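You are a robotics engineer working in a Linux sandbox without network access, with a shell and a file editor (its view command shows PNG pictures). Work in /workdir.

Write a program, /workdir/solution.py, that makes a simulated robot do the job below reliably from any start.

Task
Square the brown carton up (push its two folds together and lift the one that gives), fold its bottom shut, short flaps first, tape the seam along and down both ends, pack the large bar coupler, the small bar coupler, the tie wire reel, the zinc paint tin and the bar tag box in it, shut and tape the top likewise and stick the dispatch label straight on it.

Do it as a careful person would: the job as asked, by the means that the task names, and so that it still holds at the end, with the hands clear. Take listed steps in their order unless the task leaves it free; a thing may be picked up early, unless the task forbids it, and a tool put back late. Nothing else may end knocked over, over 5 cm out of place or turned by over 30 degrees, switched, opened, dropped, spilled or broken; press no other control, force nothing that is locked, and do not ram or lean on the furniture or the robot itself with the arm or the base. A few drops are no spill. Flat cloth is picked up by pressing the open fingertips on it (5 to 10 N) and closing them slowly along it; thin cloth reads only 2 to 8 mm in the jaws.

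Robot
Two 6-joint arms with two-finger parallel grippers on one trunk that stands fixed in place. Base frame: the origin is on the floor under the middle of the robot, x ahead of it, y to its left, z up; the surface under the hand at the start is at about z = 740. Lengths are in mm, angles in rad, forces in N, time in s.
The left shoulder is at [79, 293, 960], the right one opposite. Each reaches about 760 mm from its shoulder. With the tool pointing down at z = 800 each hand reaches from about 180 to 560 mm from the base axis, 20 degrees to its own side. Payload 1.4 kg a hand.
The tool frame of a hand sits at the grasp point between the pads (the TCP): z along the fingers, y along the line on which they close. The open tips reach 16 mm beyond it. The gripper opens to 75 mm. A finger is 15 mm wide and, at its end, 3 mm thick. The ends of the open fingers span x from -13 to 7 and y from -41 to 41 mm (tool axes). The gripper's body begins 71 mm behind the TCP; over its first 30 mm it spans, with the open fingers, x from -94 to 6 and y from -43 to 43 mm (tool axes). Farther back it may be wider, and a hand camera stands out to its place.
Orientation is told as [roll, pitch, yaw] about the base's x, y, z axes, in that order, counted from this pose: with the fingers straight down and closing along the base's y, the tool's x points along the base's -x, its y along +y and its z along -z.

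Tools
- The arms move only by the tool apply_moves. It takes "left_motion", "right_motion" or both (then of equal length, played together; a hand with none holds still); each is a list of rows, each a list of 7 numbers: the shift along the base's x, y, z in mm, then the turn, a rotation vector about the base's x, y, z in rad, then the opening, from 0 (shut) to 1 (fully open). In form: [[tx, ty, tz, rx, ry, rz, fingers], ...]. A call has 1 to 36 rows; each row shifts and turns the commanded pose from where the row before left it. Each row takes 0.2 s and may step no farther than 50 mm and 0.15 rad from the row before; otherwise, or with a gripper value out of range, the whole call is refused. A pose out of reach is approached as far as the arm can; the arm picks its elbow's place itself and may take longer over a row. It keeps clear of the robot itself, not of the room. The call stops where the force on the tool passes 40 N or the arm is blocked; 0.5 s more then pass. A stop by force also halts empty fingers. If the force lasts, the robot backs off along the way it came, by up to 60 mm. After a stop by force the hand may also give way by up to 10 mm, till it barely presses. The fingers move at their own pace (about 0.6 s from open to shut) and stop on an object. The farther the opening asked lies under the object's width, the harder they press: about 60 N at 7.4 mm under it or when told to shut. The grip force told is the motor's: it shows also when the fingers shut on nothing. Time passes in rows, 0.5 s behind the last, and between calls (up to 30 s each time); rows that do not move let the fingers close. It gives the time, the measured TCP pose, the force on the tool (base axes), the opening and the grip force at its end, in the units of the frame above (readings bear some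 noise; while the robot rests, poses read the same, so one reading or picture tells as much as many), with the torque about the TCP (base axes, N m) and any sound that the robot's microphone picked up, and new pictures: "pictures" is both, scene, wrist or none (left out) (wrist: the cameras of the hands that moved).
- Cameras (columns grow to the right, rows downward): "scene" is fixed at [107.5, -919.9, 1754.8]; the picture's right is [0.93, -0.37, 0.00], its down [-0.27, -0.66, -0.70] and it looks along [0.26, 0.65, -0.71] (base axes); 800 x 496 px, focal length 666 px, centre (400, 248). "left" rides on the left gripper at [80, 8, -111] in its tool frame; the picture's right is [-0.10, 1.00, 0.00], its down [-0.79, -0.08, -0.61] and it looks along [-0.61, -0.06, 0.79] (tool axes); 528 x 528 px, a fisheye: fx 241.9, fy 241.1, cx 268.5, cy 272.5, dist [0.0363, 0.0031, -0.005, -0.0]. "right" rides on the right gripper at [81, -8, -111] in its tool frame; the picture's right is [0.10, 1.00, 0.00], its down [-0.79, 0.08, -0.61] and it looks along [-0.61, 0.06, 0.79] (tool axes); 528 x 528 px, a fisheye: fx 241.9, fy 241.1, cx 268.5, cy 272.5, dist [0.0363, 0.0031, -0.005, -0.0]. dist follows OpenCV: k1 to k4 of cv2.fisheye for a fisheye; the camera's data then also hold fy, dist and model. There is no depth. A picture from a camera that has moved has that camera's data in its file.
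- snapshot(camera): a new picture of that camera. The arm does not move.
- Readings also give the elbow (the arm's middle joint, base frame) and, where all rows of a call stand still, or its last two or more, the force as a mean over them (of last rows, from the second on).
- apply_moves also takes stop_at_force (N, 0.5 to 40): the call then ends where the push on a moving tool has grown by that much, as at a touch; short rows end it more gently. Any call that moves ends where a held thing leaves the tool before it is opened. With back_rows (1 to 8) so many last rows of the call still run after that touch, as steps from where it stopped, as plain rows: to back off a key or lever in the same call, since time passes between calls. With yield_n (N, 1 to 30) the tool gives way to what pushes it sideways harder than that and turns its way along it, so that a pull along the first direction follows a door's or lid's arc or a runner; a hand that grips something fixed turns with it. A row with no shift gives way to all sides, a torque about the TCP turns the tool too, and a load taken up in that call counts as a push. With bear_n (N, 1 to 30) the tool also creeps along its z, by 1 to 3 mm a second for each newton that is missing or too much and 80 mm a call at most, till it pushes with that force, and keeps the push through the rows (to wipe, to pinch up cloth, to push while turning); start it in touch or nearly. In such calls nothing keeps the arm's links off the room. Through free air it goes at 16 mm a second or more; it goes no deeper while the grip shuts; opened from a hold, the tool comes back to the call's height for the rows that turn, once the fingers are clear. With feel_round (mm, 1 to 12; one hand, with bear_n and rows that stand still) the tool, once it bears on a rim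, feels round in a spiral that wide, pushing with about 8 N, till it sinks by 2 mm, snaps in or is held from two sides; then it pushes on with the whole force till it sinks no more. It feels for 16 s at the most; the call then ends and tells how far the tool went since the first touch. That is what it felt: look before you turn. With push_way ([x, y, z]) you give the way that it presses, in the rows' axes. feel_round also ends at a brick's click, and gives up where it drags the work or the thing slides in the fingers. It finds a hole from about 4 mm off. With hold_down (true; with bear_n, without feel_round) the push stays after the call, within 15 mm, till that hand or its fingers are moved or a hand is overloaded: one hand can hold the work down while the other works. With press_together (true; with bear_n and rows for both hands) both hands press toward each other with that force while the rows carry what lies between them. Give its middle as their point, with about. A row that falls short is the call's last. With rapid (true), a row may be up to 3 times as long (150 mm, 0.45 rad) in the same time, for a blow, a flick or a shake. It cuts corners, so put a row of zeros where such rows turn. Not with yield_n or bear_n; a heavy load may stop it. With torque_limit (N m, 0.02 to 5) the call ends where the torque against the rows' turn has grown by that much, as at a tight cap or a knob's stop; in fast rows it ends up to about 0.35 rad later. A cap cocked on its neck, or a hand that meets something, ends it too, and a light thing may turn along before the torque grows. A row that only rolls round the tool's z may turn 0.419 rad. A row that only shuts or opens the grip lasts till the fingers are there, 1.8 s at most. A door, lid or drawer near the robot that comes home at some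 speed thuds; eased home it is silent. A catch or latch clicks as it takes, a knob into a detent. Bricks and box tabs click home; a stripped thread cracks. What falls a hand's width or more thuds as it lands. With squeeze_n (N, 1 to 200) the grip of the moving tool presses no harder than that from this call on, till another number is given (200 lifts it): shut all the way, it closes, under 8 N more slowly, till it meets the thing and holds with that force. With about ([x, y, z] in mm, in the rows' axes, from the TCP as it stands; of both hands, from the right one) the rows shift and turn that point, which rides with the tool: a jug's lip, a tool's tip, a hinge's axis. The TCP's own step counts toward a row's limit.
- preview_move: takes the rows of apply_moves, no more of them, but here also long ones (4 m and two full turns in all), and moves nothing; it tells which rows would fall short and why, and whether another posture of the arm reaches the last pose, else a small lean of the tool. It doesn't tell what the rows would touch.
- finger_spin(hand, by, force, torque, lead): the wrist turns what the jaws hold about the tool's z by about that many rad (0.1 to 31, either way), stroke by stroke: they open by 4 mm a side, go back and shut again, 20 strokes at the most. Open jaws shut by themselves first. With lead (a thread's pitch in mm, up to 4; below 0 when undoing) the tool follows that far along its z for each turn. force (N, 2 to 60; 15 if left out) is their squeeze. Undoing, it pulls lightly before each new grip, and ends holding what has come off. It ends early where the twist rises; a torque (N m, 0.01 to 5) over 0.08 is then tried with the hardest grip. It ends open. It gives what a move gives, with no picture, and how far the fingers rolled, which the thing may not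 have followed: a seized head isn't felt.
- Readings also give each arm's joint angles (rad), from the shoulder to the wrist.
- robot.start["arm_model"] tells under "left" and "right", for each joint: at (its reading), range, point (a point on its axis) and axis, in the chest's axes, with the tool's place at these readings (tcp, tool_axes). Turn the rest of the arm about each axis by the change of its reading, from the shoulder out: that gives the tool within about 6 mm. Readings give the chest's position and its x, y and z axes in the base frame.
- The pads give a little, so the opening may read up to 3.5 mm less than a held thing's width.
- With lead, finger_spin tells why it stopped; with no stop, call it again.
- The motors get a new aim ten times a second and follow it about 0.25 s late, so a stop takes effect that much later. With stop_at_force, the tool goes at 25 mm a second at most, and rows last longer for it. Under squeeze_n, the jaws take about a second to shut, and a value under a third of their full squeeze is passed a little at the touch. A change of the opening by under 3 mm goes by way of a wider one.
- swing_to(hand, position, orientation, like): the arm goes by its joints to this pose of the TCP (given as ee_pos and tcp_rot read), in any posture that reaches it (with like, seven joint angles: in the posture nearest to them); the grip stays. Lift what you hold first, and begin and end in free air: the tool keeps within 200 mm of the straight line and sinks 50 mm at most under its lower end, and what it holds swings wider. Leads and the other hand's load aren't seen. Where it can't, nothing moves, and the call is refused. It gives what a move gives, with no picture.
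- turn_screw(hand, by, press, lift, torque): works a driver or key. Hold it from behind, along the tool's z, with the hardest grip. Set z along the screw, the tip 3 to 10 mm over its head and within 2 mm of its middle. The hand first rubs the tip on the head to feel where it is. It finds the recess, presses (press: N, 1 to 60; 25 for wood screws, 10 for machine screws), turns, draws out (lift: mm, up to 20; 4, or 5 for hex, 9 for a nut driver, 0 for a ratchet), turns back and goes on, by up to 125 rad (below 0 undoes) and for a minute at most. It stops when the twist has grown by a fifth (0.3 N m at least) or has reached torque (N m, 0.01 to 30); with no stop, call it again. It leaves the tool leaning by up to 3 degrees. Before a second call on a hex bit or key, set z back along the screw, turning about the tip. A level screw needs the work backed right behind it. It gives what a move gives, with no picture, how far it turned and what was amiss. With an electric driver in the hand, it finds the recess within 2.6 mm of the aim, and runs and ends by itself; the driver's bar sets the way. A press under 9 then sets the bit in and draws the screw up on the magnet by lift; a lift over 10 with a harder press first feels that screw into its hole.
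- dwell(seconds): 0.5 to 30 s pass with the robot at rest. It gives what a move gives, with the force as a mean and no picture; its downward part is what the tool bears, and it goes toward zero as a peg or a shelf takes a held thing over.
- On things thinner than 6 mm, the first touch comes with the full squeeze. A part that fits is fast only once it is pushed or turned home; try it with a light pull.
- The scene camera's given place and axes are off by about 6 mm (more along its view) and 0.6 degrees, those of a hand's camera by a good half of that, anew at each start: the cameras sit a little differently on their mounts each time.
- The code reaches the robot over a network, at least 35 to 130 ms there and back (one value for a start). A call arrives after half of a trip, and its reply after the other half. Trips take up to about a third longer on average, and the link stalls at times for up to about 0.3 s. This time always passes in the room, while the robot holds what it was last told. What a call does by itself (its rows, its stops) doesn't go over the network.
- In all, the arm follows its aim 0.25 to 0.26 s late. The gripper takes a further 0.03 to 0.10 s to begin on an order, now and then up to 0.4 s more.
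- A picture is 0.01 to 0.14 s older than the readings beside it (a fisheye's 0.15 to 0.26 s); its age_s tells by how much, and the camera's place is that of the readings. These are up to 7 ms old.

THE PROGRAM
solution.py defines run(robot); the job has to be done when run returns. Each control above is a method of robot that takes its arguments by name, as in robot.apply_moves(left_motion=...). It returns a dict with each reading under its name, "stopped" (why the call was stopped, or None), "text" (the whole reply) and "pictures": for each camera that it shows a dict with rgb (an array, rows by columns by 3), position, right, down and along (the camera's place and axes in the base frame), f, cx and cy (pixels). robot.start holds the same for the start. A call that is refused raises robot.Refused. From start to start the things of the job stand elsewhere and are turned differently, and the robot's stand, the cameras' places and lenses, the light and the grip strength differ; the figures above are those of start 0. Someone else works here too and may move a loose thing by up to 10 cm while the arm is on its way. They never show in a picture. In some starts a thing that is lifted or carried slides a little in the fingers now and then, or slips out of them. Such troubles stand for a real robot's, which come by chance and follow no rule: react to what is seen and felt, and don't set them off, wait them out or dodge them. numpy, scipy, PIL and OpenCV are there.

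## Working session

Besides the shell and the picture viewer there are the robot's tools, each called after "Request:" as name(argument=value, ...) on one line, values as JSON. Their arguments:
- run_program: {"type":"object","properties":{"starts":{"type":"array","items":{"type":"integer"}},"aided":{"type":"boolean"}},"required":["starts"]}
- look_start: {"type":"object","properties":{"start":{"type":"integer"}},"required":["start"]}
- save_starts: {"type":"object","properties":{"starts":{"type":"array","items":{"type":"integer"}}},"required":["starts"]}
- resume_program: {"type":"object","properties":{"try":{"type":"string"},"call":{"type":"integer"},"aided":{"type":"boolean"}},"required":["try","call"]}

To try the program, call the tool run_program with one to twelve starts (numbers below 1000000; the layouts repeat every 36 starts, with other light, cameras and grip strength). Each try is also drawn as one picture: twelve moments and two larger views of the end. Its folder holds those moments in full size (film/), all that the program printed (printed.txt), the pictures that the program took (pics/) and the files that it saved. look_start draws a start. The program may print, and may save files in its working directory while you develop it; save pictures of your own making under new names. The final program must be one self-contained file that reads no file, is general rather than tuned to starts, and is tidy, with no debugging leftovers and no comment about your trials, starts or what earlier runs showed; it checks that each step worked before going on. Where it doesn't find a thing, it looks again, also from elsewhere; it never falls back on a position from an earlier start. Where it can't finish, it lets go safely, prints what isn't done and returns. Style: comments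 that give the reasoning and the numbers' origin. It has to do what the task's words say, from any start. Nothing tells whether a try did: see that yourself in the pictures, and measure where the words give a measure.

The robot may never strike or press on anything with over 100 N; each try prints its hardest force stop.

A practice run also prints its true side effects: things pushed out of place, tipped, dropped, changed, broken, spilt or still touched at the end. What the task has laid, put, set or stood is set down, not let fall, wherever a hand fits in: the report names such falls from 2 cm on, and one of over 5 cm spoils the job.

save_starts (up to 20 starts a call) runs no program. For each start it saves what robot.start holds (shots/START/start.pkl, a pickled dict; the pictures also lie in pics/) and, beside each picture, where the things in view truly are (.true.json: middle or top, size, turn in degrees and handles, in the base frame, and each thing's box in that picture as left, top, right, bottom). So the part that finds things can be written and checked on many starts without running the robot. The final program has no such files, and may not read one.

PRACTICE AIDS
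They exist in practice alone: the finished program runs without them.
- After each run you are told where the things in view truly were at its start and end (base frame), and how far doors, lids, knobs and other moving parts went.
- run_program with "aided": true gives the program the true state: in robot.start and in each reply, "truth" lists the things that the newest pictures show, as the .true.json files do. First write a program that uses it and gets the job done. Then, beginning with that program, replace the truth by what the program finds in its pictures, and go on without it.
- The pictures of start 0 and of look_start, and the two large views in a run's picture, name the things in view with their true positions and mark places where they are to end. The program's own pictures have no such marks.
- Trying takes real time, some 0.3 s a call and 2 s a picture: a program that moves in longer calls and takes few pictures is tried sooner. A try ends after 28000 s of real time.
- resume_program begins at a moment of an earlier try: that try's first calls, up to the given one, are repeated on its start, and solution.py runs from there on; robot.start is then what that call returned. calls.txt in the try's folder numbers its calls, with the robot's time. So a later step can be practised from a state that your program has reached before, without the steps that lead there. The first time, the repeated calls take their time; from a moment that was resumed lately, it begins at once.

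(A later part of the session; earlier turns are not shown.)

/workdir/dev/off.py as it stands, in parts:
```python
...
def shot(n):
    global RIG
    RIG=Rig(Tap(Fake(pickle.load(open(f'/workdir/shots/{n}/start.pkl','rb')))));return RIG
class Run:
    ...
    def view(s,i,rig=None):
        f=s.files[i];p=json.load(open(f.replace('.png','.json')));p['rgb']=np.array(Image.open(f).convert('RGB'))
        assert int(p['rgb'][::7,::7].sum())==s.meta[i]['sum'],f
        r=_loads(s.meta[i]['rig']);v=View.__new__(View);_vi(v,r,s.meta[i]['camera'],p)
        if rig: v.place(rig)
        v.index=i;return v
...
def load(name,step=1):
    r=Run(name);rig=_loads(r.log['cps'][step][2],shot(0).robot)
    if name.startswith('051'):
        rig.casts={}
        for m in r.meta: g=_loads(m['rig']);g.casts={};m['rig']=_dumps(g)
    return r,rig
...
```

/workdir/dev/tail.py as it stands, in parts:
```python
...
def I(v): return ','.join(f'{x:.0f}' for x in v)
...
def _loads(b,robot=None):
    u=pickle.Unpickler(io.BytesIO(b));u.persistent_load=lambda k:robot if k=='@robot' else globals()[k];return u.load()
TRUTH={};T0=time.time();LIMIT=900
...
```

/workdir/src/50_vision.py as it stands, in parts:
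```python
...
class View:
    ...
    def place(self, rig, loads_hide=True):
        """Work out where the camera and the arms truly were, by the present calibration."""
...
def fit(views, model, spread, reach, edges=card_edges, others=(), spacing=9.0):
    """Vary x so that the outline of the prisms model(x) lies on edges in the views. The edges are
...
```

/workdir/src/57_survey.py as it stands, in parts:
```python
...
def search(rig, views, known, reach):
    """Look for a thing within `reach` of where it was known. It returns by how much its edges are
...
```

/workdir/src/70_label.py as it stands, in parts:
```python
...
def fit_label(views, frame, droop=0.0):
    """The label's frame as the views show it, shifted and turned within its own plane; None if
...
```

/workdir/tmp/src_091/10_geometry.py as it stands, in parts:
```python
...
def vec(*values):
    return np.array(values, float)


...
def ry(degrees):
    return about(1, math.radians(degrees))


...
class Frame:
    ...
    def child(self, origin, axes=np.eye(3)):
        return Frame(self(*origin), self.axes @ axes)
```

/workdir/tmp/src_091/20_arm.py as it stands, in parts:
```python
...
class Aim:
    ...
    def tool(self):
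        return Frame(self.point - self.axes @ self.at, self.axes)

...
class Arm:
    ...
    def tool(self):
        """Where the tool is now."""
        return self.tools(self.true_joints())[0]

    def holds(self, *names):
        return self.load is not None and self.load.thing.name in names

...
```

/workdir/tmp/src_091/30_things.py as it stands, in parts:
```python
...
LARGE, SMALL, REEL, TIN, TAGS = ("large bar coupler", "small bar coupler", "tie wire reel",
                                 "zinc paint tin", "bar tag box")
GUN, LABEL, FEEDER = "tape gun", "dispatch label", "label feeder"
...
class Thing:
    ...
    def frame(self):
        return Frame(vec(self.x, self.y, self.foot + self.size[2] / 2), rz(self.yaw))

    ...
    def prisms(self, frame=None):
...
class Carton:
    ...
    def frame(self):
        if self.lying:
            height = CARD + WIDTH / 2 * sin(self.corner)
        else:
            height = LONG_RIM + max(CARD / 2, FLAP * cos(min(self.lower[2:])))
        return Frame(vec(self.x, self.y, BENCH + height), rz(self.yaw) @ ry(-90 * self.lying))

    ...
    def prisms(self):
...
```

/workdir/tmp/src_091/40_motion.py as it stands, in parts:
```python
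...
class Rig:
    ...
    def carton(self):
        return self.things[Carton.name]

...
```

```bash
cd /workdir && cat src/50_vision.py
```

```text
# ---------------------------------------------------------------------------------------------
# Seeing
# ---------------------------------------------------------------------------------------------

# Warmth and greenness (see tint) of each material, and how far they stray. A camera's colour
# cast shifts all tints alike; it is measured on the card and taken off.
TINTS = {"card": ((0.48, 0.06), (0.2, 0.1)), "bench": ((-0.085, 0.03), (0.075, 0.06)),
         "yellow": ((1.35, 0.52), (0.6, 0.3)), "brass": ((0.72, 0.25), (0.38, 0.15)),
         "blue": ((-0.7, -0.02), (0.5, 0.15)), "green": ((-0.25, 0.45), (0.3, 0.36)),
         "steel": ((0.06, 0.005), (0.135, 0.09)), "red": ((0.95, -0.38), (0.6, 0.28)),
         "tape": ((1.0, 0.13), (0.45, 0.15)), "grey": ((-0.07, 0.01), (0.24, 0.1)),
         "brown": ((0.68, 0.07), (0.48, 0.14))}  # card in any shade, bare or taped


def tint(rgb):
    """Warmth (red over blue), greenness and brightness as logarithms, so that exposure and
    shading change the last alone."""
    red, green, blue = np.moveaxis(np.log(rgb + 8.0), -1, 0)
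    return np.stack([red - blue, green - (red + blue) / 2, (red + green + blue) / 3], -1)


def likeness(colours, material):
    """From 0 to 1, how much the colours look like the material. Brightness is counted from the
    bench's, and matters for black and white alone."""
    if material == "black":
        return likeness(colours, "grey") * np.clip(-4 * colours[..., 2] - 1.6, 0, 1)
    if material == "white":
        return np.maximum(likeness(colours, "steel") * np.clip(5 * colours[..., 2], 0, 1),
                          likeness(colours, "grey") * np.clip(6 * colours[..., 2] - 1, 0, 1))
    centre, spread = TINTS[material]
    return np.clip(2 - 2 * norm((colours[..., :2] - centre) / spread), 0, 1)


def ray_hits(prism, origin, directions):
    """How far along each ray the prism begins; infinite for those that miss it."""
    sides = unit(np.roll(prism.outline, -1, 0) - prism.outline)[:, ::-1] * vec(1, -1)
    normals = np.vstack([np.c_[sides, np.zeros(len(sides))], UP, -UP])
    reach = np.r_[(sides * prism.outline).sum(1), prism.half, prism.half]
    slope = directions @ prism.frame.axes @ normals.T + 1e-12
    crossing = (reach - normals @ prism.frame.local(origin)) / slope
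    enter = np.where(slope < 0, crossing, 0).max(-1)
    return np.where(enter < np.where(slope > 0, crossing, np.inf).min(-1), enter, np.inf)


def stretches(prism, eye, length, shown):
    """The middles and spans, in the prism's frame, of stretches of its edges. An edge counts if
    shown(one, other) holds for whether its two faces are turned to the eye."""
    ring = prism.outline
    step, to_eye = np.roll(ring, -1, 0) - ring, eye[:2] - ring
    facing = step[:, 1] * to_eye[:, 0] > step[:, 0] * to_eye[:, 1]
    top, foot = (np.c_[ring, np.full(len(ring), z)] for z in (prism.half, -prism.half))
    rim = np.r_[(np.not_equal if prism.round else shown)(facing, np.roll(facing, 1)),
                shown(facing, eye[2] > prism.half), shown(facing, eye[2] < -prism.half)]
    starts = np.vstack([foot, top, foot])[rim]
    edges = np.vstack([top, np.roll(top, -1, 0), np.roll(foot, -1, 0)])[rim] - starts
    counts = np.round(norm(edges) / length).astype(int)
    spans = np.repeat(edges / np.maximum(counts, 1)[:, None], counts, 0)
    steps = np.concatenate([np.arange(n) + 0.5 for n in [0, *counts]])
    return np.repeat(starts, counts, 0) + steps[:, None] * spans, spans


class View:
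    """A picture, and how the arms stood when it was taken."""

    def __init__(self, rig, camera, picture):
        self.camera, self.lens = camera, picture
        self.rgb = np.ascontiguousarray(picture["rgb"])
        self.given = Frame(vec(*picture["position"]), Rotation.from_matrix(
            np.column_stack([picture[axis] for axis in ("right", "down", "along")])).as_matrix())
        self.stance = {arm.name: (arm.read[None], arm.effort[None], arm.gap) for arm in rig.arms}
        colours = tint(cv2.resize(self.rgb, None, fx=0.25, fy=0.25, interpolation=cv2.INTER_AREA))
        card = colours[(likeness(colours, "card") > 0.2) & (colours[..., 2] > 4.3)]
        if len(card) > rig.casts.get(camera, (200,))[0]:  # the more card in view, the surer
            rig.casts[camera] = len(card), np.median(card[:, :2], 0) - TINTS["card"][0]
        self.cast = vec(*rig.casts.get(camera, (0, (0, 0)))[1], 0)
        bench = colours[(likeness(colours - self.cast, "bench") > 0.9) & (colours[..., 2] > 4.3)]
        self.cast[2] = np.median(bench[:, 2]) if len(bench) > 200 else 4.9
        self.frame = self.robot_balls = None
        self.place(rig)

    def place(self, rig, loads_hide=True):
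        """Work out where the camera and the arms truly were, by the present calibration."""
        self.frame = self.given.child(rig.scene_faults[:3], rotation(rig.scene_faults[3:]))
        balls = []
        for arm in rig.arms:
            read, effort, gap = self.stance[arm.name]
            hand, links = arm.balls(arm.true_joints(read, effort), gap)
            balls += [hand[0, :None if loads_hide else len(FINGERS) + len(HAND_BODY)], links[0]]
            if arm.name == self.camera:
                self.frame = hand_cameras(arm, [self], arm.faults)[0]
        balls = np.vstack(balls)
        self.robot_balls = balls[norm(balls[:, :3] - self.frame.origin) > 60]
        return self

    def project(self, points):
        local, lens = self.frame.local(points), self.lens
        if lens.get("model") == "fisheye":
            off = norm(local[..., :2]) + 1e-9
            angle = np.minimum(np.arctan2(off, local[..., 2]), 1.6)
            scale = angle * np.polyval([*lens["dist"][::-1], 1], angle ** 2) / off
        else:
            scale = 1 / np.maximum(local[..., 2], 1)
        return (local[..., :2] * scale[..., None] * vec(lens["f"], lens.get("fy", lens["f"]))
                + vec(lens["cx"], lens["cy"]))

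    def colours(self, pixels):
        pixels = pixels.astype(np.float32)
        rgb = cv2.remap(self.rgb, pixels[..., 0], pixels[..., 1], cv2.INTER_LINEAR,
                        borderMode=cv2.BORDER_REPLICATE)
        return tint(rgb.astype(np.float32)) - self.cast.astype(np.float32)

    def covers(self, pixels):
        inside = ((pixels > 3) & (pixels < np.array(self.rgb.shape[1::-1]) - 4)).all(-1)
        if self.lens.get("model") == "fisheye":  # it is black outside a circle
            inside &= norm(pixels - vec(self.lens["cx"], self.lens["cy"])) < 262
        return inside

    def sees(self, points, others=()):
        """Which points lie in the picture and behind neither the robot nor the `others`."""
        rays = points - self.frame.origin
        depth, rays = norm(rays), unit(rays)
        seen = self.covers(self.project(points))
        centres = self.robot_balls[:, :3] - self.frame.origin
        along = rays @ centres.T
        seen &= ~((norm(centres) ** 2 - along ** 2 < (1.1 * self.robot_balls[:, 3] + 3) ** 2)
                  & (along > 0) & (along < depth[..., None])).any(-1)
        for prism in (*others, *TRUNK):
            seen &= ray_hits(prism, self.frame.origin, rays) > depth
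        return seen

    def outline(self, prisms, others, spacing):
        """Points on the outline that the prisms together show: the prism of each, its place on
        that prism, its pixel and the outward direction in the picture."""
        owners, spots, points, outward = [], [], [], []
        for index, prism in enumerate(prisms):
            eye = prism.frame.local(self.frame.origin)
            local, edges = stretches(prism, eye, spacing, np.not_equal)
            normal = unit(np.cross(edges, local - eye))
            normal *= np.sign((normal * local).sum(1))[:, None]
            owners.append(np.full(len(local), index))
            spots.append(local)
            points.append(prism.frame.world(local))
            outward.append(normal @ prism.frame.axes.T)
        owners, spots, points, outward = map(np.concatenate, (owners, spots, points, outward))
        keep = self.sees(points, others)
        pixel_size = norm(points - self.frame.origin)[:, None] / self.lens["f"]
        for prism, pixels in itertools.product(prisms, (0.7, 3.0)):
            keep[keep] = np.isinf(ray_hits(
                prism, self.frame.origin,
                (points + pixels * pixel_size * outward - self.frame.origin)[keep]))
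        pixels = self.project(points[keep])
        return (owners[keep], spots[keep], pixels,
                unit(self.project((points + outward)[keep]) - pixels))


def card_edges(colours):
    """How much each profile (a row of colours, half a pixel apart) steps from card to other."""
    warmth = np.clip(colours[..., 0], -0.15, 0.6)
    inside = np.roll(gaussian_filter1d(warmth, 2, axis=1), 5, 1) > 0.28
    return -gaussian_filter1d(warmth, 2, axis=1, order=1) * inside / 0.018


def paper_edges(colours):
    """The same from white to darker or warmer. The outermost step alone counts, not the print."""
    white = colours[..., 2] - np.abs(colours[..., 0])
    white = np.maximum.accumulate(white[:, ::-1], axis=1)[:, ::-1]
    return -gaussian_filter1d(white, 1.6, axis=1, order=1) / 0.025


def any_edges(colours):
    """The same for a step of any kind. Steps of tint count more, as shadows make none."""
    return norm(gaussian_filter1d(colours, 1.6, axis=1, order=1) * vec(2, 3, 1)) / 0.025


def robust_step(residuals, x, spread, scale):
    """One Gauss-Newton step with Cauchy weights and a prior of `spread` around zero.
    It returns the new x and the information that the residuals alone hold."""
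    base = residuals(x)
    slopes = np.stack([(residuals(x + d) - base) / d.sum() for d in np.diag(spread * 1e-3)], -1)
    step, information = np.zeros(len(x)), np.zeros((len(x), len(x)))
    for _ in range(4):
        weights = 1 / (1 + ((base + slopes @ step) / scale) ** 2)
        information = slopes.T @ (weights[:, None] * slopes)
        step = -np.linalg.solve(information + np.diag(spread ** -2.0),
                                slopes.T @ (weights * base) + x / spread ** 2)
    return x + step, information


@dataclass(frozen=True)
class Fit:
    x: np.ndarray
    information: np.ndarray
    support: float  # the share of the outline that lies on an edge in the pictures
    count: int  # of so many points in all


def fit(views, model, spread, reach, edges=card_edges, others=(), spacing=9.0):
    """Vary x so that the outline of the prisms model(x) lies on edges in the views. The edges are
    looked for within `reach` mm at first, then ever more narrowly."""
    spread = np.array(spread, float)
    x, information, hits = np.zeros(len(spread)), np.zeros((len(spread),) * 2), np.zeros(0)
    for width in np.geomspace(reach, 2.5, 3 + int(2 * math.log2(reach / 2.5))):
        prisms, matches, hits = model(x), [], []
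        for view in views:
            owners, spots, pixels, normals = view.outline(prisms, others, spacing)
            if not len(owners):
                continue
            span = max(2.0, width * view.lens["f"] / norm(prisms[0].frame.local(view.frame.origin)))
            offsets = np.arange(-math.ceil(span) - 4, math.ceil(span) + 4.1, 0.5)
            strength = edges(view.colours(pixels[:, None] + offsets[:, None] * normals[:, None]))
            peak = (strength > np.roll(strength, 1, 1)) & (strength >= np.roll(strength, -1, 1))
            merit = np.minimum(strength, 3) * peak * (1 - 0.5 * (offsets / span) ** 2)
            pick = (merit * (np.abs(offsets) <= span)).argmax(1)
            before, at, after = (strength[np.arange(len(pick)), pick + i] for i in (-1, 0, 1))
            found = (at > 1) & (pick > 0)
            offset = offsets[pick] + 0.25 * (after - before) / (2 * at - before - after + 1e-6)
            matches.append((view, owners[found], spots[found], normals[found] * 2 / span,
                            (pixels + offset[:, None] * normals)[found]))
            hits.append(found & (np.abs(offset) < span))
        hits = np.concatenate(hits + [[]])
        if hits.sum() < 6:
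            break

        def residuals(trial):
            frames = [prism.frame for prism in model(trial)]
            origins, axes = np.array([f.origin for f in frames]), np.array([f.axes for f in frames])
            return np.concatenate([
                ((v.project(origins[own] + (axes[own] @ on[..., None])[..., 0]) - edge) * n).sum(1)
                for v, own, on, n, edge in matches])
        x, information = robust_step(residuals, x, spread, 0.6)
    return Fit(x, information, hits.sum() / max(len(hits), 20), len(hits))


def edge_points(view, prism, length, shown):
    """Five points on each stretch of the prism's edges (see stretches)."""
    centres, spans = stretches(prism, prism.frame.local(view.frame.origin), length, shown)
    return prism.frame.world(centres[:, None] + np.linspace(-0.4, 0.4, 5)[:, None] * spans[:, None])


def sharpness(view, points, aside=0.0):
    """From 0 to 1, how plain a step of colour lies on each stretch, or so many pixels aside of it.
    Averaged along a stretch, even steel on the grey bench stands out of the grain."""
    pixels = view.project(points)
    across = unit(pixels[..., 4:, :] - pixels[..., :1, :])[..., ::-1] * vec(1, -1)
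    # These weights answer to a step but not to the even slope of a shadow.
    steps = sum(weight * view.colours((pixels + (aside + offset) * across).reshape(len(points), -1, 2))
                for offset, weight in ((-3.6, 0.5), (-1.2, -1.5), (1.2, 1.5), (3.6, -0.5)))
    return 1 - 1 / (1 + (norm(steps.reshape(points.shape).mean(-2)) / 0.06) ** 1.5)


def snap(rig, view, good, others):
    """Shift and turn a good until its edges lie on steps of colour in the view. It returns how
    plain the steps are and the change of x, y and yaw."""
    middle, edges = good.frame.origin, edge_points(view, good.prisms()[0], 14, np.logical_or)
    points = edges[view.sees(edges, others).all(1)] - middle
    if len(points) < 0.55 * len(edges):
        return 0.0, ZERO

    def merits(changes):
        return sharpness(view, middle + points @ about(2, -np.radians(changes[:, None, 2]))
                         + changes[:, None, None] * vec(1, 1, 0)).mean(1)

    spread = vec(12, 12, 18 * (not good.round))
    changes = rig.random.uniform(-spread, spread, (600 if good.round else 2500, 3))
    return rig.hunt(merits, changes, spread, (0.1, 0.05, 0.02), 200, 10)


def hand_cameras(arm, views, faults):
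    """Where a hand's camera truly was for these views, if the arm has these faults."""
    read, effort = (np.vstack([view.stance[arm.name][i] for view in views]) for i in (0, 1))
    told, skew = Posture(arm.side, read), rotation(faults[15:18])
    return [tool.child((view.given.origin - tcp) @ axes + faults[12:15],
                       skew @ axes.T @ view.given.axes)
            for view, tcp, axes, tool in zip(views, told.tcp, told.axes,
                                             arm.tools(arm.true_joints(read, effort, faults), faults))]


def look(rig, *cameras):
    return [View(rig, camera, rig.robot.snapshot(camera=camera)["pictures"][camera])
            for camera in cameras]


def nearest(views, point, count):
    """The views that show the place best."""
    return sorted(views, key=lambda view: (not view.sees(point[None])[0],
                                           norm(view.frame.origin - point) / view.lens["f"]))[:count]


class Plan:
    """A grid over the bench, onto which views are laid as if seen from above."""

    def __init__(self, views, low, high, cell, others=()):
        self.views, self.cell, self.others = views, cell, others
        self.xy = np.stack(np.meshgrid(*(np.arange(a, b, cell) for a, b in zip(low, high)),
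                                       indexing="ij"), -1)

    def evidence(self, height, *materials):
        """For each cell, the share of the views that show one of the materials at this height.
        Near and steep views count most."""
        points = np.dstack([self.xy, np.full(self.xy.shape[:2], height)])
        coarse, total, weights = points[1::3, 1::3], 0, 1e-6
        for view in nearest(self.views, coarse.mean((0, 1)), 12):
            rays = view.frame.origin - coarse
            weight = view.sees(coarse, self.others) * np.clip(
                view.lens["f"] * rays[..., 2] / norm(rays) ** 2, 0, 0.6) ** 2
            weight = cv2.resize(weight, self.xy.shape[1::-1], interpolation=cv2.INTER_NEAREST)
            colours = cv2.blur(view.colours(view.project(points)), (2, 2), anchor=(0, 0))
            colours = cv2.blur(colours, (2, 2), anchor=(1, 1))
            total = total + weight * np.max([likeness(colours, m) for m in materials], 0)
            weights = weights + weight
        return total / weights

    def match(self, patches, yaws, allowed=True, foot=BENCH):
        """Where a pattern fits best. Each patch is a prism, placed about the origin, and the
        materials that are to show within it but not on a rim around it.
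        It returns the score (1 at best), x, y and yaw."""
        layers = []
        for prism, *materials in patches:
            rim = min(30, 0.5 * prism.extent[:2].min())
            reach = (norm(prism.frame.origin[:2]) + norm(prism.extent[:2]) + rim) // self.cell + 1
            offsets = np.stack(np.mgrid[-reach:reach + 1, -reach:reach + 1], -1) * self.cell
            height = prism.frame.origin[2]
            layers.append((prism, rim, np.dstack([offsets, np.full(offsets.shape[:2], height)]),
                           self.evidence(foot + height, *materials).astype(np.float32)))
        best = (-np.inf, 0, 0, 0)
        for yaw in yaws:
            scores = 0
            for prism, rim, offsets, evidence in layers:
                beyond = prism.distance(offsets @ rz(yaw))
                within = np.clip(0.5 - beyond / self.cell, 0, 1)
                around = (1 - within) * (beyond < rim)
                scores = scores + allowed / len(layers) * cv2.filter2D(
                    evidence, -1, within / within.sum() - around / around.sum(),
                    borderType=cv2.BORDER_CONSTANT)
            cell = np.unravel_index(scores.argmax(), scores.shape)
            best = max(best, (float(scores[cell]), *self.xy[cell], yaw))
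        return best


def patch(height, length, width=None, at=(0, 0)):
    """A level rectangle, or without a width a disc, at this height above a thing's foot."""
    frame = Frame(vec(*at[:2], height), np.eye(3))
    return block("", frame, (length, width, 99)) if width else rod("", frame, length, 99)
```

```bash
cd /workdir && cat src/57_survey.py; cat dev/dry.py; cat dev/stubs.py
```

```text
# ---------------------------------------------------------------------------------------------
# Finding the things
# ---------------------------------------------------------------------------------------------

MATERIALS = {LARGE: ("steel",), SMALL: ("brass",), TAGS: ("yellow",), TIN: ("steel", "green"),
             REEL: ("blue", "white"), FEEDER: ("black", "white"), GUN: ("red",)}
# The plainest things are looked for first, so that their places are ruled out for the others.
PLAINEST_FIRST = TAGS, REEL, TIN, SMALL, LARGE


def pattern(thing):
    """What a thing looks like from above. A cut at half height lies within its outline from
    wherever it is seen."""
    name, (length, width, height) = thing.name, thing.size
    level = partial(patch, length=length, width=None if thing.round else max(width, 24))
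    patches = [(level(height / 2), *MATERIALS[name])]
    if name == GUN and thing.lie == FLAT:
        patches.append((patch(height / 2, 108, at=TAPE_ROLL), "tape", "red"))
    elif thing.lie == ON_BACK:  # the side plate hides half of the roll and some of the handle
        patches = [(patch(height / 2, 100, 24, (-13, 0)), "red"),
                   (patch(height - 8, 80, 44, (TAPE_ROLL[0], -56)), "tape", "red")]
    elif name == GUN:
        hub = LIES[thing.lie] @ TAPE_ROLL
        patches.append((patch(height / 2 + hub[2] + 20, 98, 49, hub), "tape", "red"))
    elif name == FEEDER:
        patches += [(level(10), "black"), (patch(height, *SIZES[LABEL][:2], (LABEL_LEAD, 0)), "white")]
    elif name == TIN:
        patches += [(level(5), "green"), (level(height), "steel")][:1 + thing.round]
    elif name == REEL and thing.round:
        patches = [(level(height), "blue"), (level(height), *MATERIALS[name])]
    return patches


def find_bench(rig, views):
    """The bench top measures 700 by 1200 mm, and the carton lies near its front, in the middle."""
    carton, size = rig.carton, (700, 1200)
    middle = carton.ground(170, 0, 0)[:2]
    plan = Plan(views, middle - 900, middle + 900, 8)
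    score, x, y, yaw = plan.match([(patch(0, *size), "bench")], carton.yaw + np.arange(-45, 46),
                                  norm(plan.xy - middle) < 220)
    print(f"  bench {score:.2f}", I([x, y, yaw, *(middle - (x, y))]))  # DEV
    if score < 0.2:
        raise Setback("the bench is not to be seen")
    return block("bench", Frame(vec(x, y, BENCH), rz(yaw)), (*size, 999))


def find_board(rig, views):
    """The instruction board, 420 by 300 mm, stands behind the carton and leans back."""
    carton = rig.carton
    middle = carton.frame(0, 60, -300)[:2]
    plan = Plan(views, middle - 450, middle + 450, 6, carton.prisms())
    score, x, y, yaw = plan.match([(patch(3, 60, 420), "steel")],
                                  carton.yaw + np.arange(-45, 46, 3), norm(plan.xy - middle) < 200)
    foot = Frame(vec(x, y, BENCH), rz(yaw)).child((-30, 0, 0), ry(20))
    return [block("board", foot.child((30, 0, 150)), (60, 440, 320))] if score > 0.15 else []


def search(rig, views, known, reach):
    """Look for a thing within `reach` of where it was known. It returns by how much its edges are
    plainer than they need be, how likely it is all in all, and the thing as it is seen."""
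    name, middle, patches = known.name, known.frame.origin[:2], pattern(known)
    others = [prism for thing in rig.things.values() if thing.name != name
              for prism in thing.prisms()]
    corners = rig.bench.frame.world(BOX_CORNERS * rig.bench.extent)[:, :2]
    span = reach + max(norm(p.frame.origin[:2]) + norm(p.extent[:2]) for p, *_ in patches)
    low, high = np.clip([middle - span, middle + span], corners.min(0), corners.max(0))
    others = [prism for prism in others if prism.distance(vec(*middle, BENCH)) < span + 150]
    plan = Plan(views, low - 30, high + 30, 3 if name in GOODS else 5, others)
    points = np.dstack([plan.xy, np.full(plan.xy.shape[:2], known.foot + 10)])
    overhang = 20 if name == GUN else -10  # the gun's handle may stand out over the bench's edge
    allowed = ((rig.bench.distance(points) < overhang) & (norm(plan.xy - middle) < reach)
               & (rig.carton.covers(points) == (known.foot >= FLOOR)))
    for prism in others:
        allowed &= prism.distance(points) > 3
    for board in rig.fixtures:  # its pictures are not the things
        allowed &= (np.abs(board.frame.local(points)[..., :2] - (200, 0)) > (240, 230)).any(-1)
    yaws = {GUN: range(-180, 180, 4), FEEDER: range(90, 270, 5)}.get(
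        name, known.yaw + np.arange(-90, 90, 6))
    score, x, y, yaw = plan.match(patches, [known.yaw] if known.round else yaws, allowed, known.foot)
    print(f"  search {name} {known.lie} {known.foot:.0f} {score:.2f}", I([x, y]), end="")  # DEV
    guesses = [replace(known, x=x, y=y, yaw=yaw)] * (score > 0.22)
    if name == GUN:  # along its length, its colours tell its place only roughly
        guesses = [guess.changed(by * guess.frame.axes[:, 0]) for guess in guesses for by in (0, -12, 12)]
    if name in rig.things and name not in rig.fallen:  # steel shows little colour
        guesses.append(known)
    merit, thing = max((pin_down(rig, views, guess, others) for guess in guesses),
                       key=lambda pair: pair[0], default=(0, known))
    print(f" -> {merit:.2f}", I([thing.x, thing.y, thing.yaw]), "true", I(TRUTH.get(name.replace("tape", "red tape"), {}).get("centre", ())))  # DEV
    return merit - (0.5 if name == GUN else 0.64), 3 * merit + score - apart(known, thing) / 500, thing


def pin_down(rig, views, thing, others):
    """How well the edges of a thing that is roughly known show in the views, and its place."""
    views = nearest(views, thing.frame.origin, 4)
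    if thing.name in GOODS:
        snaps = [pair for pair in (snap(rig, view, thing, others) for view in views) if pair[0]]
        merit = np.mean([merit for merit, _ in snaps] or 0)
        return merit, thing.changed(next((by for each, by in snaps if each > 0.85 * merit), ZERO))
    reach, edges = (10, card_edges) if thing.name == GUN else (20, paper_edges)
    result = fit(views, lambda by: thing.changed(by).prisms()[thing.name == FEEDER:3], (5, 5, 6),
                 reach, edges, others + thing.prisms()[3:], 6.0)
    return result.support, thing.changed(result.x)


def look_afresh(rig, target, facing=UP, arm=None):
    """Views of a place from somewhere else, by the hand on whose side of the carton it lies."""
    arm = arm or (rig.left if target[1] > rig.carton.y - 50 else rig.right)
    aims, _ = vantages(rig, arm, target, 60)  # things may not be where they should: keep well off
    rays = unit(np.array([aim.tool(*HAND_BODY[-1, :3]) for aim in aims]) - target)
    hidden = np.any([ray_hits(prism, target + 30 * facing, rays) < 300
                     for prism in rig.carton.prisms()], 0)
    aside = np.abs([ray @ aim.axes[:, 1] for ray, aim in zip(rays, aims)])
    merits = rays @ facing - hidden - 0.4 * aside + 0.3 * rig.random.random(len(aims))
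    rig.travel({arm: aims[merits.argmax()]}, 55)
    return look(rig, arm.name, "scene")


def any_way_up(*things):
    return [replace(thing, lie=lie) for thing in things for lie in (FLAT, *OTHER_LIES[thing.name])]


def locate(rig, name, views, reach=140, *guesses):
    """Find a thing where it was last seen or, as someone may move it by 100 mm, around there."""
    for turn, more in enumerate((0, 0, 100, 100, 300, 600, 600)):
        tries = guesses or (any_way_up(rig.things[name]) if more else [rig.things[name]])
        merit, _, thing = max((search(rig, views, guess, reach + more) for guess in tries),
                              key=lambda find: (find[0] > 0, find[1]))
        if merit > 0:
            return rig.note(thing)
        thing = (thing, tries[0])[turn % 2]
        views = look_afresh(rig, thing.frame.world(thing.centre))
    raise Setback(f"the {name} is not to be seen")


def find_fallen(rig, name):
    """A thing that has slipped may lie any way up, and if it is a good, in the carton, too."""
    known, feet, views = rig.things[name], [BENCH], look(rig, "scene", "left", "right")
    if name in GOODS and rig.carton.lower == SHUT and apart(known, rig.carton) < 220:
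        feet.append(FLOOR)
        views += look_afresh(rig, rig.carton.ground(0, 0, 20), UP, rig.right)[:1]
    for reach in (300, 40):  # roughly at first, then from close by
        views += look_afresh(rig, known.frame.world(known.centre))[:1]
        known = locate(rig, name, views, reach, *any_way_up(*[replace(known, foot=foot) for foot in feet]))
    rig.fallen = [other for other in rig.fallen if other != name]


def review_goods(rig):
    """After a mishap with one good, the others may not be where they were either."""
    others = [good for good in rig.loose if good.name not in rig.fallen]
    views = others and look_afresh(rig, np.mean([good.frame.origin for good in others], 0))
    for name in PLAINEST_FIRST:
        if name in rig.fallen:
            find_fallen(rig, name)
        elif rig.things.get(name) in others:
            locate(rig, name, views)


class Shadowgraph:
    """Where a view shows card, on a screen that stands in the carton and faces the camera."""
    CELL, HALF = 7, 50

    def __init__(self, view, middle, others):
        ray = middle - view.frame.origin
        right = unit(np.cross(ray, UP))
        self.frame = Frame(view.frame.origin, np.c_[right, np.cross(unit(ray), right), unit(ray)])
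        self.depth = norm(ray)
        rows, columns = np.mgrid[-self.HALF:self.HALF + 1, -self.HALF:self.HALF + 1] * self.CELL
        points = self.frame.world(np.dstack([columns, rows, np.full(rows.shape, self.depth)]))
        colours = view.colours(view.project(points))
        self.seen = view.sees(points, others)
        self.card = self.seen & (likeness(colours, "brown") > 0.3)

    def shadow(self, plates):
        local = self.frame.local(plates)
        cells = local[..., :2] / np.maximum(local[..., 2:], 20) * self.depth / self.CELL + self.HALF
        canvas = np.zeros(self.seen.shape, np.uint8)
        for outline in np.round(cells * 8).astype(np.int32):
            cv2.fillConvexPoly(canvas, outline, 1, shift=3)
        return self.seen & (canvas > 0)


def measure_flap(views, carton, side):
    """The carton with a long flap at the angle at which its free edges show best."""
    name, angles = f"carton upper {side} flap", np.arange(-20, 80, 2)
    others = [prism for prism in carton.prisms() if prism.name != name]
    flaps = [prism for angle in angles for prism in carton.folded(**{side: angle}).prisms()
             if prism.name == name]
    merits = -np.minimum(np.abs(angles - carton.upper[SIDES.index(side)]) / 15, 2)
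    for view in views:
        edges = [edge_points(view, flap, 20, np.not_equal) for flap in flaps]
        owners, edges = np.repeat(range(len(edges)), [len(each) for each in edges]), np.vstack(edges)
        free = norm(carton.flap(side, 0).local(edges[:, 2])[:, ::2]) > 25
        seen = free & view.sees(edges[:, ::4], others).all(1)
        if seen.any():
            merits += np.max([np.bincount(owners[seen], sharpness(view, edges[seen], aside) - 0.5,
                                          len(angles)) for aside in (-1.5, 0, 1.5)], 0)
    return carton.folded(**{side: float(angles[gaussian_filter1d(merits, 0.8).argmax()])})


def match_carton(rig, views, guess):
    """The carton like `guess` that the views show, and how well they show it (1 at best)."""
    others = [prism for name, thing in rig.things.items() if name in (GUN, FEEDER)
              for prism in thing.prisms()]
    screens = [Shadowgraph(view, guess.frame.origin, others) for view in views]
    plate = np.array([(0, 1, 1), (0, -1, 1), (0, -1, -1), (0, 1, -1)])

    def shadows(carton):
        plates = np.array([prism.frame.world(plate * prism.extent) for prism in carton.prisms()])
        return [(screen.shadow(plates), screen.card) for screen in screens]

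    def merits(changes):
        return vec(*[sum(2 * (shadow & card).sum() - shadow.sum()
                         for shadow, card in shadows(guess.changed(change)))
                     for change in changes]) - 8 * norm(changes / spread) ** 2

    stiff = guess.taped or guess.corner < 8
    spread = vec(45, 45, 15, 1e-3 if stiff else 12 if guess.lying else 5)
    carton = guess.changed(rig.hunt(merits, [0 * spread], spread, np.geomspace(1, 0.08, 10), 32, 4)[1])
    for sides in [(), SIDES[2:]][:1 + (not guess.lying and guess.upper != SHUT)]:
        for side in sides:
            carton = measure_flap(views, carton, side)
        result = fit(views, lambda x: carton.changed(x).prisms(), spread / 5, 10, others=others)
        carton = carton.changed(result.x)
    both = either = 0
    for shadow, card in shadows(carton):
        near = cv2.dilate(shadow.astype(np.uint8), np.ones((13, 13))) > 0
        both, either = both + (shadow & card).sum(), either + (shadow | card & near).sum()
    print(f"  match {both / max(either, 200):.2f} {result.support:.2f} {result.count}", I([carton.x, carton.y, carton.yaw, carton.corner, *carton.upper[2:]]))  # DEV
    return carton, min(both / max(either, 200), result.support)


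def locate_carton(rig, views, *guesses):
    """Fit the carton to the hands' views and the scene: as it is known, or as one of the guesses."""
    views, guesses = views + look(rig, "scene"), [rig.carton, *guesses]
    for turn in (0, 35, -35, 0):
        carton, quality = max((match_carton(rig, views, guess) for guess in guesses),
                              key=lambda pair: pair[1])
        if quality > 0.7:
            return rig.note(carton)
        if quality > 0.45:
            rig.note(carton)
        guesses.append(carton.changed((0, 0, turn)))
        views = look_afresh(rig, rig.carton.frame.origin)
    raise Setback("the carton does not look as it should")


def survey(rig):
    """Calibrate, then find the bench and all that is on it."""
    views = look(rig, "scene", "left", "right")
    calibrate(rig, views)
    rig.bench, rig.fixtures = find_bench(rig, views), find_board(rig, views)
    for name in (GUN, FEEDER, *PLAINEST_FIRST):
        aside = -380 if name == GUN else 420
        locate(rig, name, views, 300, Thing(name, rig.carton.x, rig.carton.y + aside, 0))
# dry run of the steps on the stored layouts, perception stubbed out:  dry.py first last layouts...
exec(open('/workdir/dev/off.py').read())
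look=lambda rig,*c:[]
def locate_carton(rig,views,*g): return rig.carton
def locate(rig,name,*a,**k): return rig.things[name]
def unfold(rig,hold,h):
    rig.move({a:[hold[a](11,0,11)] for a in rig.arms});return 11
if os.path.exists('/workdir/dev/stubs.py'): exec(open('/workdir/dev/stubs.py').read())
if __name__=='__main__':
  for n in sys.argv[3:] or range(36):
    rig=checkpoint(n,int(sys.argv[1])) if '_' in str(n) else layout(int(n));o=[];t0=time.time()
    for name,step in STEPS[int(sys.argv[1]):int(sys.argv[2])+1]:
        try: step(rig);c=rig.carton;o.append(f"{rig.robot.last['time_s']:.0f}s")
        except Setback as e: o.append(f"{name} FAILS {e} "+' '.join(f'{x.name}:{x.lineno}' for x in traceback.extract_tb(e.__traceback__)[1:4]));break
    c=rig.carton;print(n,*o,I([c.x,c.y,c.yaw]),'cpu %.0f'%(time.time()-t0),flush=True)
peek=lambda *a:None
_g=Rig.grasp
def _g2(s,arm,thing,width,*a,**k):
    s.grip=lambda arm,gap,**o:(setattr(arm,'gap',width),setattr(arm,'aim',arm.aim.but(gap=0)));_g(s,arm,thing,width,*a,**k);del s.grip
Rig.grasp=_g2
check_gun=check_tape=lambda rig:None
Arm.lag=property(lambda s:ZERO)
search=lambda *a:(-1,0,None);TRUTH['inside top']=dict(centre=0,yaw=0)
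fit_label=lambda views,frame,*a:frame
_t=Rig.take
def _t2(s,reply):
    g=[a.gap for a in s.arms];_t(s,reply)
    for a,x in zip(s.arms,g):
        if a.load and a.gap<10: a.gap=x
Rig.take=_t2
def find_fallen(rig,name):
    c=sys._getframe(1).f_locals.get('choice');t=rig.things[name];rig.fallen=[]
    if c: rig.note(replace(t.changed((*c[0],0)),lie=FLAT if t.lie>ON_BACK else t.lie))
def at_view(name,i):
    global RIG
    rig=Run(name).rig(i);f=rig.robot._r
    for a in rig.arms:
        p=Posture(a.side,a.sent[None]);f.o[a.name+'_ee_pos']=p.tcp[0];f.o[a.name+'_tcp_rot']=Rotation.from_matrix(p.axes[0]@DOWNWARD).as_euler('xyz')
    RIG=rig;rig.attempt=0;return rig
```

```bash
cd /workdir && cat > tmp/chk1.py <<'E'
exec(open('/workdir/dev/off.py').read())
import re
# check_gun + label checks across run 091
for d in sorted(glob.glob('/workdir/runs/091_*')):
    n=os.path.basename(d);r=Run(n);o=[]
    for i,m in enumerate(r.meta):
        if m['camera']!='right': continue
        g=_loads(m['rig'])
        if g.right.holds(GUN) and i and r.meta[i-1]['camera']=='scene' and (i+1==len(r.meta) or r.meta[i+1]['call']>m['call']+3):
            rig=r.rig(i);v=r.view(i,rig);right=rig.right;load=right.load
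            def slid(x): return Frame(vec(x[0], 0, x[1]), ry(x[2])).child(load.frame.origin, load.frame.axes)
            res=[fit([v.place(rig,lh)],lambda x: load.thing.prisms(right.tool.child(slid(x).origin, slid(x).axes))[1:2],(12,4,3),22,spacing=6) for lh in (True,False)]
            o.append(f"{i}: "+' / '.join(f"{I(q.x)} {q.support:.2f} {q.count}" for q in res))
    print(n,*o,sep=' | ',flush=True)
E
timeout 550 python3 tmp/chk1.py
```

```text
091_start37 | 68: 1,-0,1 0.82 39 / 1,-0,1 0.82 39 | 158: 0,-1,0 0.83 41 / 0,-1,0 0.83 41
091_start39 | 66: 0,0,1 0.84 38 / 0,0,1 0.84 38 | 152: 1,-1,1 0.81 37 / 1,-1,1 0.81 37
091_start40 | 59: -4,-2,0 0.76 45 / -4,-2,0 0.76 45 | 142: -0,-0,-0 0.81 43 / -0,-0,-0 0.81 43
091_start41 | 63: 2,-0,-0 0.80 44 / 2,-0,-0 0.80 44 | 136: 3,-2,1 0.84 43 / 3,-2,1 0.84 43
091_start42 | 85: 2,0,1 0.81 37 / 2,0,1 0.81 37 | 166: 11,2,-1 0.41 34 / 11,2,-1 0.37 35 | 201: 4,-1,1 0.78 37 / 4,-1,1 0.78 37
091_start43 | 62: 2,-3,1 0.84 37 / 2,-3,1 0.84 37 | 129: -3,-1,0 0.80 40 / -3,-1,0 0.80 40
091_start44
091_start45 | 76: 1,-2,1 0.84 37 / 1,-2,1 0.84 37 | 171: 4,-1,0 0.89 36 / 4,-1,0 0.89 36
091_start46 | 59: -1,-2,2 0.79 39 / -1,-2,2 0.79 39 | 130: 3,-2,1 0.82 38 / 3,-2,1 0.82 38
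091_start47 | 73: 1,-2,-2 0.66 41 / 1,-2,-2 0.66 41 | 147: -0,-1,1 0.83 41 / -0,-1,1 0.83 41
091_start52 | 75: 4,-3,1 0.82 40 / 4,-3,1 0.82 40 | 153: 1,-4,1 0.83 41 / 1,-4,1 0.83 41
091_start54
```

```bash
cd /workdir && cat > tmp/chk2.py <<'E'
exec(open('/workdir/dev/off.py').read())
import contextlib,io
for d in sorted(glob.glob('/workdir/runs/091_*')):
    n=os.path.basename(d);r=Run(n);o=[]
    for i,m in enumerate(r.meta):
        if m['camera']!='right': continue
        g=_loads(m['rig'])
        if g.left.holds(LABEL) and r.meta[i+1]['camera']=='scene':
            rig=r.rig(i);vs=[r.view(j,rig) for j in(i,i+1)];left=rig.left
            hanging = left.tool.child(left.load.frame.origin, left.load.frame.axes)
            f=io.StringIO()
            with contextlib.redirect_stdout(f): fit_label([v.place(rig,False) for v in vs],hanging,17)
            o.append(f"{i}: "+f.getvalue()[8:52]);break
    print(n,*o,sep=' | ',flush=True)
r=Run('091_start52')
for i in range(160,172): print(i,r.meta[i]['camera'],r.meta[i]['call'],end='; ')
E
timeout 550 python3 tmp/chk2.py; grep -n "search" runs/091_start52/out.txt | tail -8;  grep -n "search tape" runs/091_start39/out.txt; sed -n 1,112p src/58_handle.py
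```

```text
091_start37 | 172: [ 0.9 -1.  -0.5 -7.9  1.3] 0.97 135 386,-184
091_start39 | 164: [-1.9  1.8  0.2 -5.1 -2.9] 1.00 174 420,-161
091_start40 | 154: [ 1.4 -3.2 -3.6 -8.7 -2.2] 0.95 171 412,-171
091_start41 | 148: [ 0.2  1.5 -0.9 -9.3  1.4] 0.92 171 415,-168
091_start42 | 211: [ 0.7  3.   0.4 -7.4 -0.1] 1.00 91 425,-166,
091_start43 | 141: [-1.3  3.2  1.  -8.3  2. ] 0.90 157 434,-179
091_start44
091_start45 | 184: [ 1.6  2.3  0.1 -7.6 -0.3] 0.99 91 414,-178,
091_start46 | 146: [-0.7 -3.7 -1.1 -7.8  0.4] 1.00 128 413,-164
091_start47 | 159: [-2.3 -0.3  0.4 -6.2  0.1] 0.99 175 410,-167
091_start52 | 210: [ 0.  -0.1 -0.4 -6.4 -0.6] 1.00 173 410,-172
091_start54
160 left 548; 161 scene 549; 162 left 551; 163 scene 552; 164 left 554; 165 left 556; 166 scene 557; 167 left 559; 168 scene 560; 169 left 562; 170 scene 563; 171 left 565; 205:  search label feeder 0 740 0.30 644,64 -> 0.37 644,65,180 true 681,70,777
206:  search label feeder 0 740 0.10 769,-41 -> 0.00 684,69,180 true 681,70,777
207:  search label feeder 0 740 0.22 694,109 -> 0.00 684,69,180 true 681,70,777
208:  search label feeder 0 740 0.14 769,-101 -> 0.00 684,69,180 true 681,70,777
209:  search label feeder 0 740 0.20 1005,364 -> 0.00 684,69,180 true 681,70,777
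210:  search label feeder 0 740 0.26 1005,364 -> 0.20 1003,355,182 true 681,70,777
211:  search label feeder 0 740 0.25 1005,364 -> 0.20 1002,355,182 true 681,70,777
218:  search label feeder 0 740 0.37 659,64 -> 1.00 681,65,180 true 681,70,777
3:  search tape gun 0 740 0.52 318,-510 -> 0.87 312,-506,9 true 404,-471,769
39:  search tape gun 0 740 0.62 323,-505 -> 0.95 312,-506,9 true 404,-471,769
57:  search tape gun 0 740 0.57 323,-515 -> 0.81 321,-518,16 true 408,-471,769
134:  search tape gun 0 740 0.60 333,-515 -> 0.50 336,-514,16 true 408,-471,769
135:  search tape gun 0 740 0.53 323,-515 -> 0.96 322,-516,17 true 408,-471,769
136:  search tape gun 0 740 0.59 333,-515 -> 0.51 335,-514,16 true 408,-471,769
137:  search tape gun 0 740 0.52 323,-515 -> 0.95 322,-516,17 true 408,-471,769
148:  search tape gun 0 740 0.58 333,-515 -> 0.49 336,-514,16 true 408,-471,769
149:  search tape gun 0 740 0.69 323,-520 -> 0.84 322,-519,17 true 408,-471,769
167:  search tape gun 0 740 0.57 318,-510 -> 0.83 317,-510,14 true 406,-467,769
# ---------------------------------------------------------------------------------------------
# Handling things
# ---------------------------------------------------------------------------------------------

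def line_up(rig, relook, way, choices, arms, cost=None, **rules):
    """Bring the hands to the beginning of the best way(arm, *choice) and look from there. It
    returns each arm's choice, once the thing that relook(views) finds has stayed in its place."""
    for _ in range(4):
        chosen, beside = {}, len(arms) == 1
        for arm in arms[::-1]:
            chosen[arm] = rig.best(arm, partial(way, arm), choices(arm) if callable(choices) else choices,
                                   cost, **{"beside": beside, **rules})
            beside = way(arm, *chosen[arm])[::2]
        rig.travel({arm: way(arm, *chosen[arm])[0] for arm in arms})
        before = {arm: arm.aim for arm in rig.arms}
        relook(look(rig, *[arm.name for arm in arms]))
        strayed = [arm for arm in rig.arms if arm.aim is not before[arm]]  # for a second look
        park(rig, *[arm for arm in strayed if arm not in arms])
        starts = {arm: way(arm, *chosen[arm])[0] for arm in arms}
        if all(norm(aim.point - before[arm].point) < 12
               and norm(turn_between(aim.axes, before[arm].axes)) < 0.15 for arm, aim in starts.items()):
            rig.travel({arm: starts[arm] for arm in arms if arm in strayed})
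            return chosen
    raise Setback("the thing does not stay in its place")


def park(rig, *arms):
    rig.travel({arm: PARKED[arm.name] for arm in arms
                if norm(arm.aim.point - PARKED[arm.name].point) > 1})


def lower(rig, arm, way, *more):
    """Go down a way, with a halt to make sure of the aim before its last 20 mm."""
    low = [aim for aim in way if aim.point[2] < way[-1].point[2] + 20]
    rig.move({arm: way[:-len(low)]})
    rig.settle(arm, within=2)
    rig.move({arm: [*low, *more]}, 45)


def take(rig, arm, name, width, held, down, *up):
    """Come down around a thing, grasp it and lift it."""
    rig.fallen.append(name)  # if this goes wrong, it does not lie as it seemed to
    lower(rig, arm, down)
    if arm.lag[2] > 9:
        raise Setback(f"a finger has come down on the {name}")
    rig.grasp(arm, rig.things[name], width, held)
    rig.fallen.pop()
    rig.move({arm: [aim.but(gap=0) for aim in up]}, 60)


def put(rig, arm, thing, down, up):
    """Set the load down as `thing` by the way `down`, and leave it by the way `up`. The gun's
    heavy nose may have sagged in the fingers, and is pressed level."""
    press, sag = (6, 25) if thing.name == GUN else (2.5, 12)
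    lower(rig, arm, [aim.but(gap=0) for aim in down], down[-1].but(gap=0, force=-press * UP))
    if arm.lag[2] > sag + 10 * rig.attempt:
        raise Setback(f"the {thing.name} has come down on something")
    rig.release(arm, thing, down[-1].gap)
    rig.move({arm: [aim.but(gap=max(aim.gap, arm.aim.gap)) for aim in up]})


def shove(rig, name, steps):
    """Push a good, or the gun by its roll, with the shut fingertips 15 mm below its top.
    `steps` maps the ways (x, y) by which it might be pushed to their merits."""
    def way(_, step, *pose):
        body, step = rig.things[name].prisms()[name == GUN], vec(*step, 0)
        hull = body.hull() - body.frame.origin
        touch = Aim(body.frame.origin + (hull @ unit(step)).min() * unit(step)
                    + (hull[:, 2].max() - 15) * UP, pointing(*pose))
        first = touch.shifted(-18 * unit(step))
        return [first.shifted(45 * UP), first, touch.shifted(step), first.shifted(step + 45 * UP)]

    def possible(arm):
        choices = list(itertools.product(steps, range(-90, 91, 20), (30, 42, 55, 75, 100),
                                         range(-180, 180, 45)))
        for part, ignore in ((slice(2), ()), (slice(2, 4), (name,))):
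            choices = choices and list(itertools.compress(choices, rig.rate(
                arm, [way(arm, *choice)[part] for choice in choices], touch=("bench",),
                ignore=("carton lower", *ignore), beside=[PARKED[rig.other(arm).name]]) > 1))
        return choices

    options = {arm: possible(arm) for arm in rig.arms}
    arm = max(options, key=lambda arm: max((steps[step] for step, *_ in options[arm]), default=-np.inf))
    if not options[arm]:
        raise Setback(f"neither hand can get at the {name}")
    park(rig, rig.other(arm))
    choice = line_up(rig, partial(locate, rig, name), lambda *choice: way(*choice)[:2], options[arm],
                     [arm], lambda step, heading, dip, roll: abs(dip - 75) / 20 - steps[step],
                     ignore=("carton lower",), touch=("bench",))[arm]
    print("  shove", name, I(choice[0]), choice[1:], I([steps[choice[0]], max(steps.values())]))  # DEV
    rig.fallen.append(name)
    rig.settle(arm, within=2)
    rig.move({arm: way(arm, *choice)}, 40)
    find_fallen(rig, name)


def free_up(rig, name, room):
    """Shove a thing out of a corner, or into reach, until room(thing) is enough for a grip."""
    for _ in range(3):
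        thing = rig.things[name]
        if room(thing) > 2:
            return
        hull = np.vstack([prism.hull() for prism in thing.prisms()])

        def free(step):
            swept = np.linspace(hull, hull + step, 9)
            return (rig.bench.distance(thing.frame.world(thing.centre) + step) < -40
                    and all(shape.distance(swept).min() > min(shape.distance(hull).min(), 2) - 1
                            for shape in rig.obstacles((name,))))

        steps = [length * rz(bearing)[:, 0] for length in (40, 80) for bearing in range(0, 360, 30)]
        shove(rig, name, {(*step[:2],): room(thing.changed(step)) for step in filter(free, steps)})
```

```bash
cd /workdir && cat > tmp/chk3.py <<'E'
exec(open('/workdir/dev/off.py').read())
r=Run('091_start52')
for ids in ([164],[165,166],[167,168],[169,170]):
    rig=r.rig(ids[0]);TRUTH.update(r.meta[ids[0]]['truth']);search(rig,[r.view(j,rig) for j in ids],rig.things[FEEDER],140)
r=Run('091_start39');a,b=r.log['cps'][12][1],r.log['cps'][13][1]
for i,m in enumerate(r.meta):
    if a<=m['call']<=b and m['camera']=='right':
        rig=r.rig(i)
        if GUN in rig.things and rig.right.tool.origin[1]<-400:
            TRUTH.update(m['truth']);print(i,end='');search(rig,[r.view(i,rig)],rig.things[GUN],140)
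# survey finds on all 091 runs
for d in sorted(glob.glob('/workdir/runs/091_*'))[::2]:
    n=os.path.basename(d);r=Run(n);rig=_loads(r.log['cps'][1][2],shot(0).robot);end=r.log['cps'][1][1];TRUTH.update(r.log['cps'][1][3])
    vs=[r.view(i,rig) for i,m in enumerate(r.meta) if m['call']<=end];print(n)
    for name in (FEEDER,REEL):
        old=rig.things.pop(name);search(rig,vs,Thing(name,rig.carton.x,rig.carton.y+420,0),300);rig.things[name]=old
E
timeout 550 python3 tmp/chk3.py
```

```text
  search label feeder 0 740 0.47 664,69 -> 1.00 681,69,180 true 681,70,777
  search label feeder 0 740 0.39 679,69 -> 0.99 683,68,180 true 681,70,777
  search label feeder 0 740 0.34 674,64 -> 1.00 684,68,180 true 681,70,777
  search label feeder 0 740 0.42 684,64 -> 1.00 684,66,180 true 681,70,777
130  search tape gun 0 740 0.60 333,-515 -> 0.95 321,-518,17 true 408,-471,769
131  search tape gun 0 740 0.53 323,-515 -> 0.96 322,-516,17 true 408,-471,769
132  search tape gun 0 740 0.59 333,-515 -> 0.89 321,-518,16 true 408,-471,769
133  search tape gun 0 740 0.52 323,-515 -> 0.95 322,-516,17 true 408,-471,769
135  search tape gun 0 740 0.52 323,-515 -> 0.96 322,-516,17 true 408,-471,769
147  search tape gun 0 740 0.58 333,-515 -> 0.95 320,-518,16 true 408,-471,769
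148  search tape gun 0 740 0.76 323,-520 -> 0.85 323,-519,17 true 408,-471,769
153  search tape gun 0 740 0.60 323,-510 -> 0.82 316,-510,14 true 406,-467,769
091_start37
  search label feeder 0 740 0.49 524,72 -> 0.84 525,71,180 true 531,70,777
  search tie wire reel 0 740 0.44 205,98 -> 0.95 203,98,0 true 209,97,755
091_start40
  search label feeder 0 740 0.47 632,72 -> 0.91 633,74,180 true 631,70,777
  search tie wire reel 0 740 0.48 490,23 -> 0.96 491,24,0 true 488,22,755
091_start42
  search label feeder 0 740 0.43 711,178 -> 0.94 716,176,171 true 723,178,777
  search tie wire reel 0 740 0.54 564,205 -> 0.92 561,205,0 true 570,206,755
091_start44
  search label feeder 0 740 0.41 416,-208 -> 0.46 417,-208,136 true 436,-224,777
  search tie wire reel 0 740 0.50 326,-151 -> 0.94 327,-152,0 true 324,-150,755
091_start46
  search label feeder 0 740 0.48 581,119 -> 0.92 582,119,179 true 581,120,777
  search tie wire reel 0 740 0.51 413,172 -> 0.96 413,172,0 true 411,173,755
091_start52
  search label feeder 0 740 0.42 680,63 -> 0.95 684,69,180 true 681,70,777
  search tie wire reel 0 740 0.43 695,-47 -> 0.96 694,-47,0 true 694,-44,755
```

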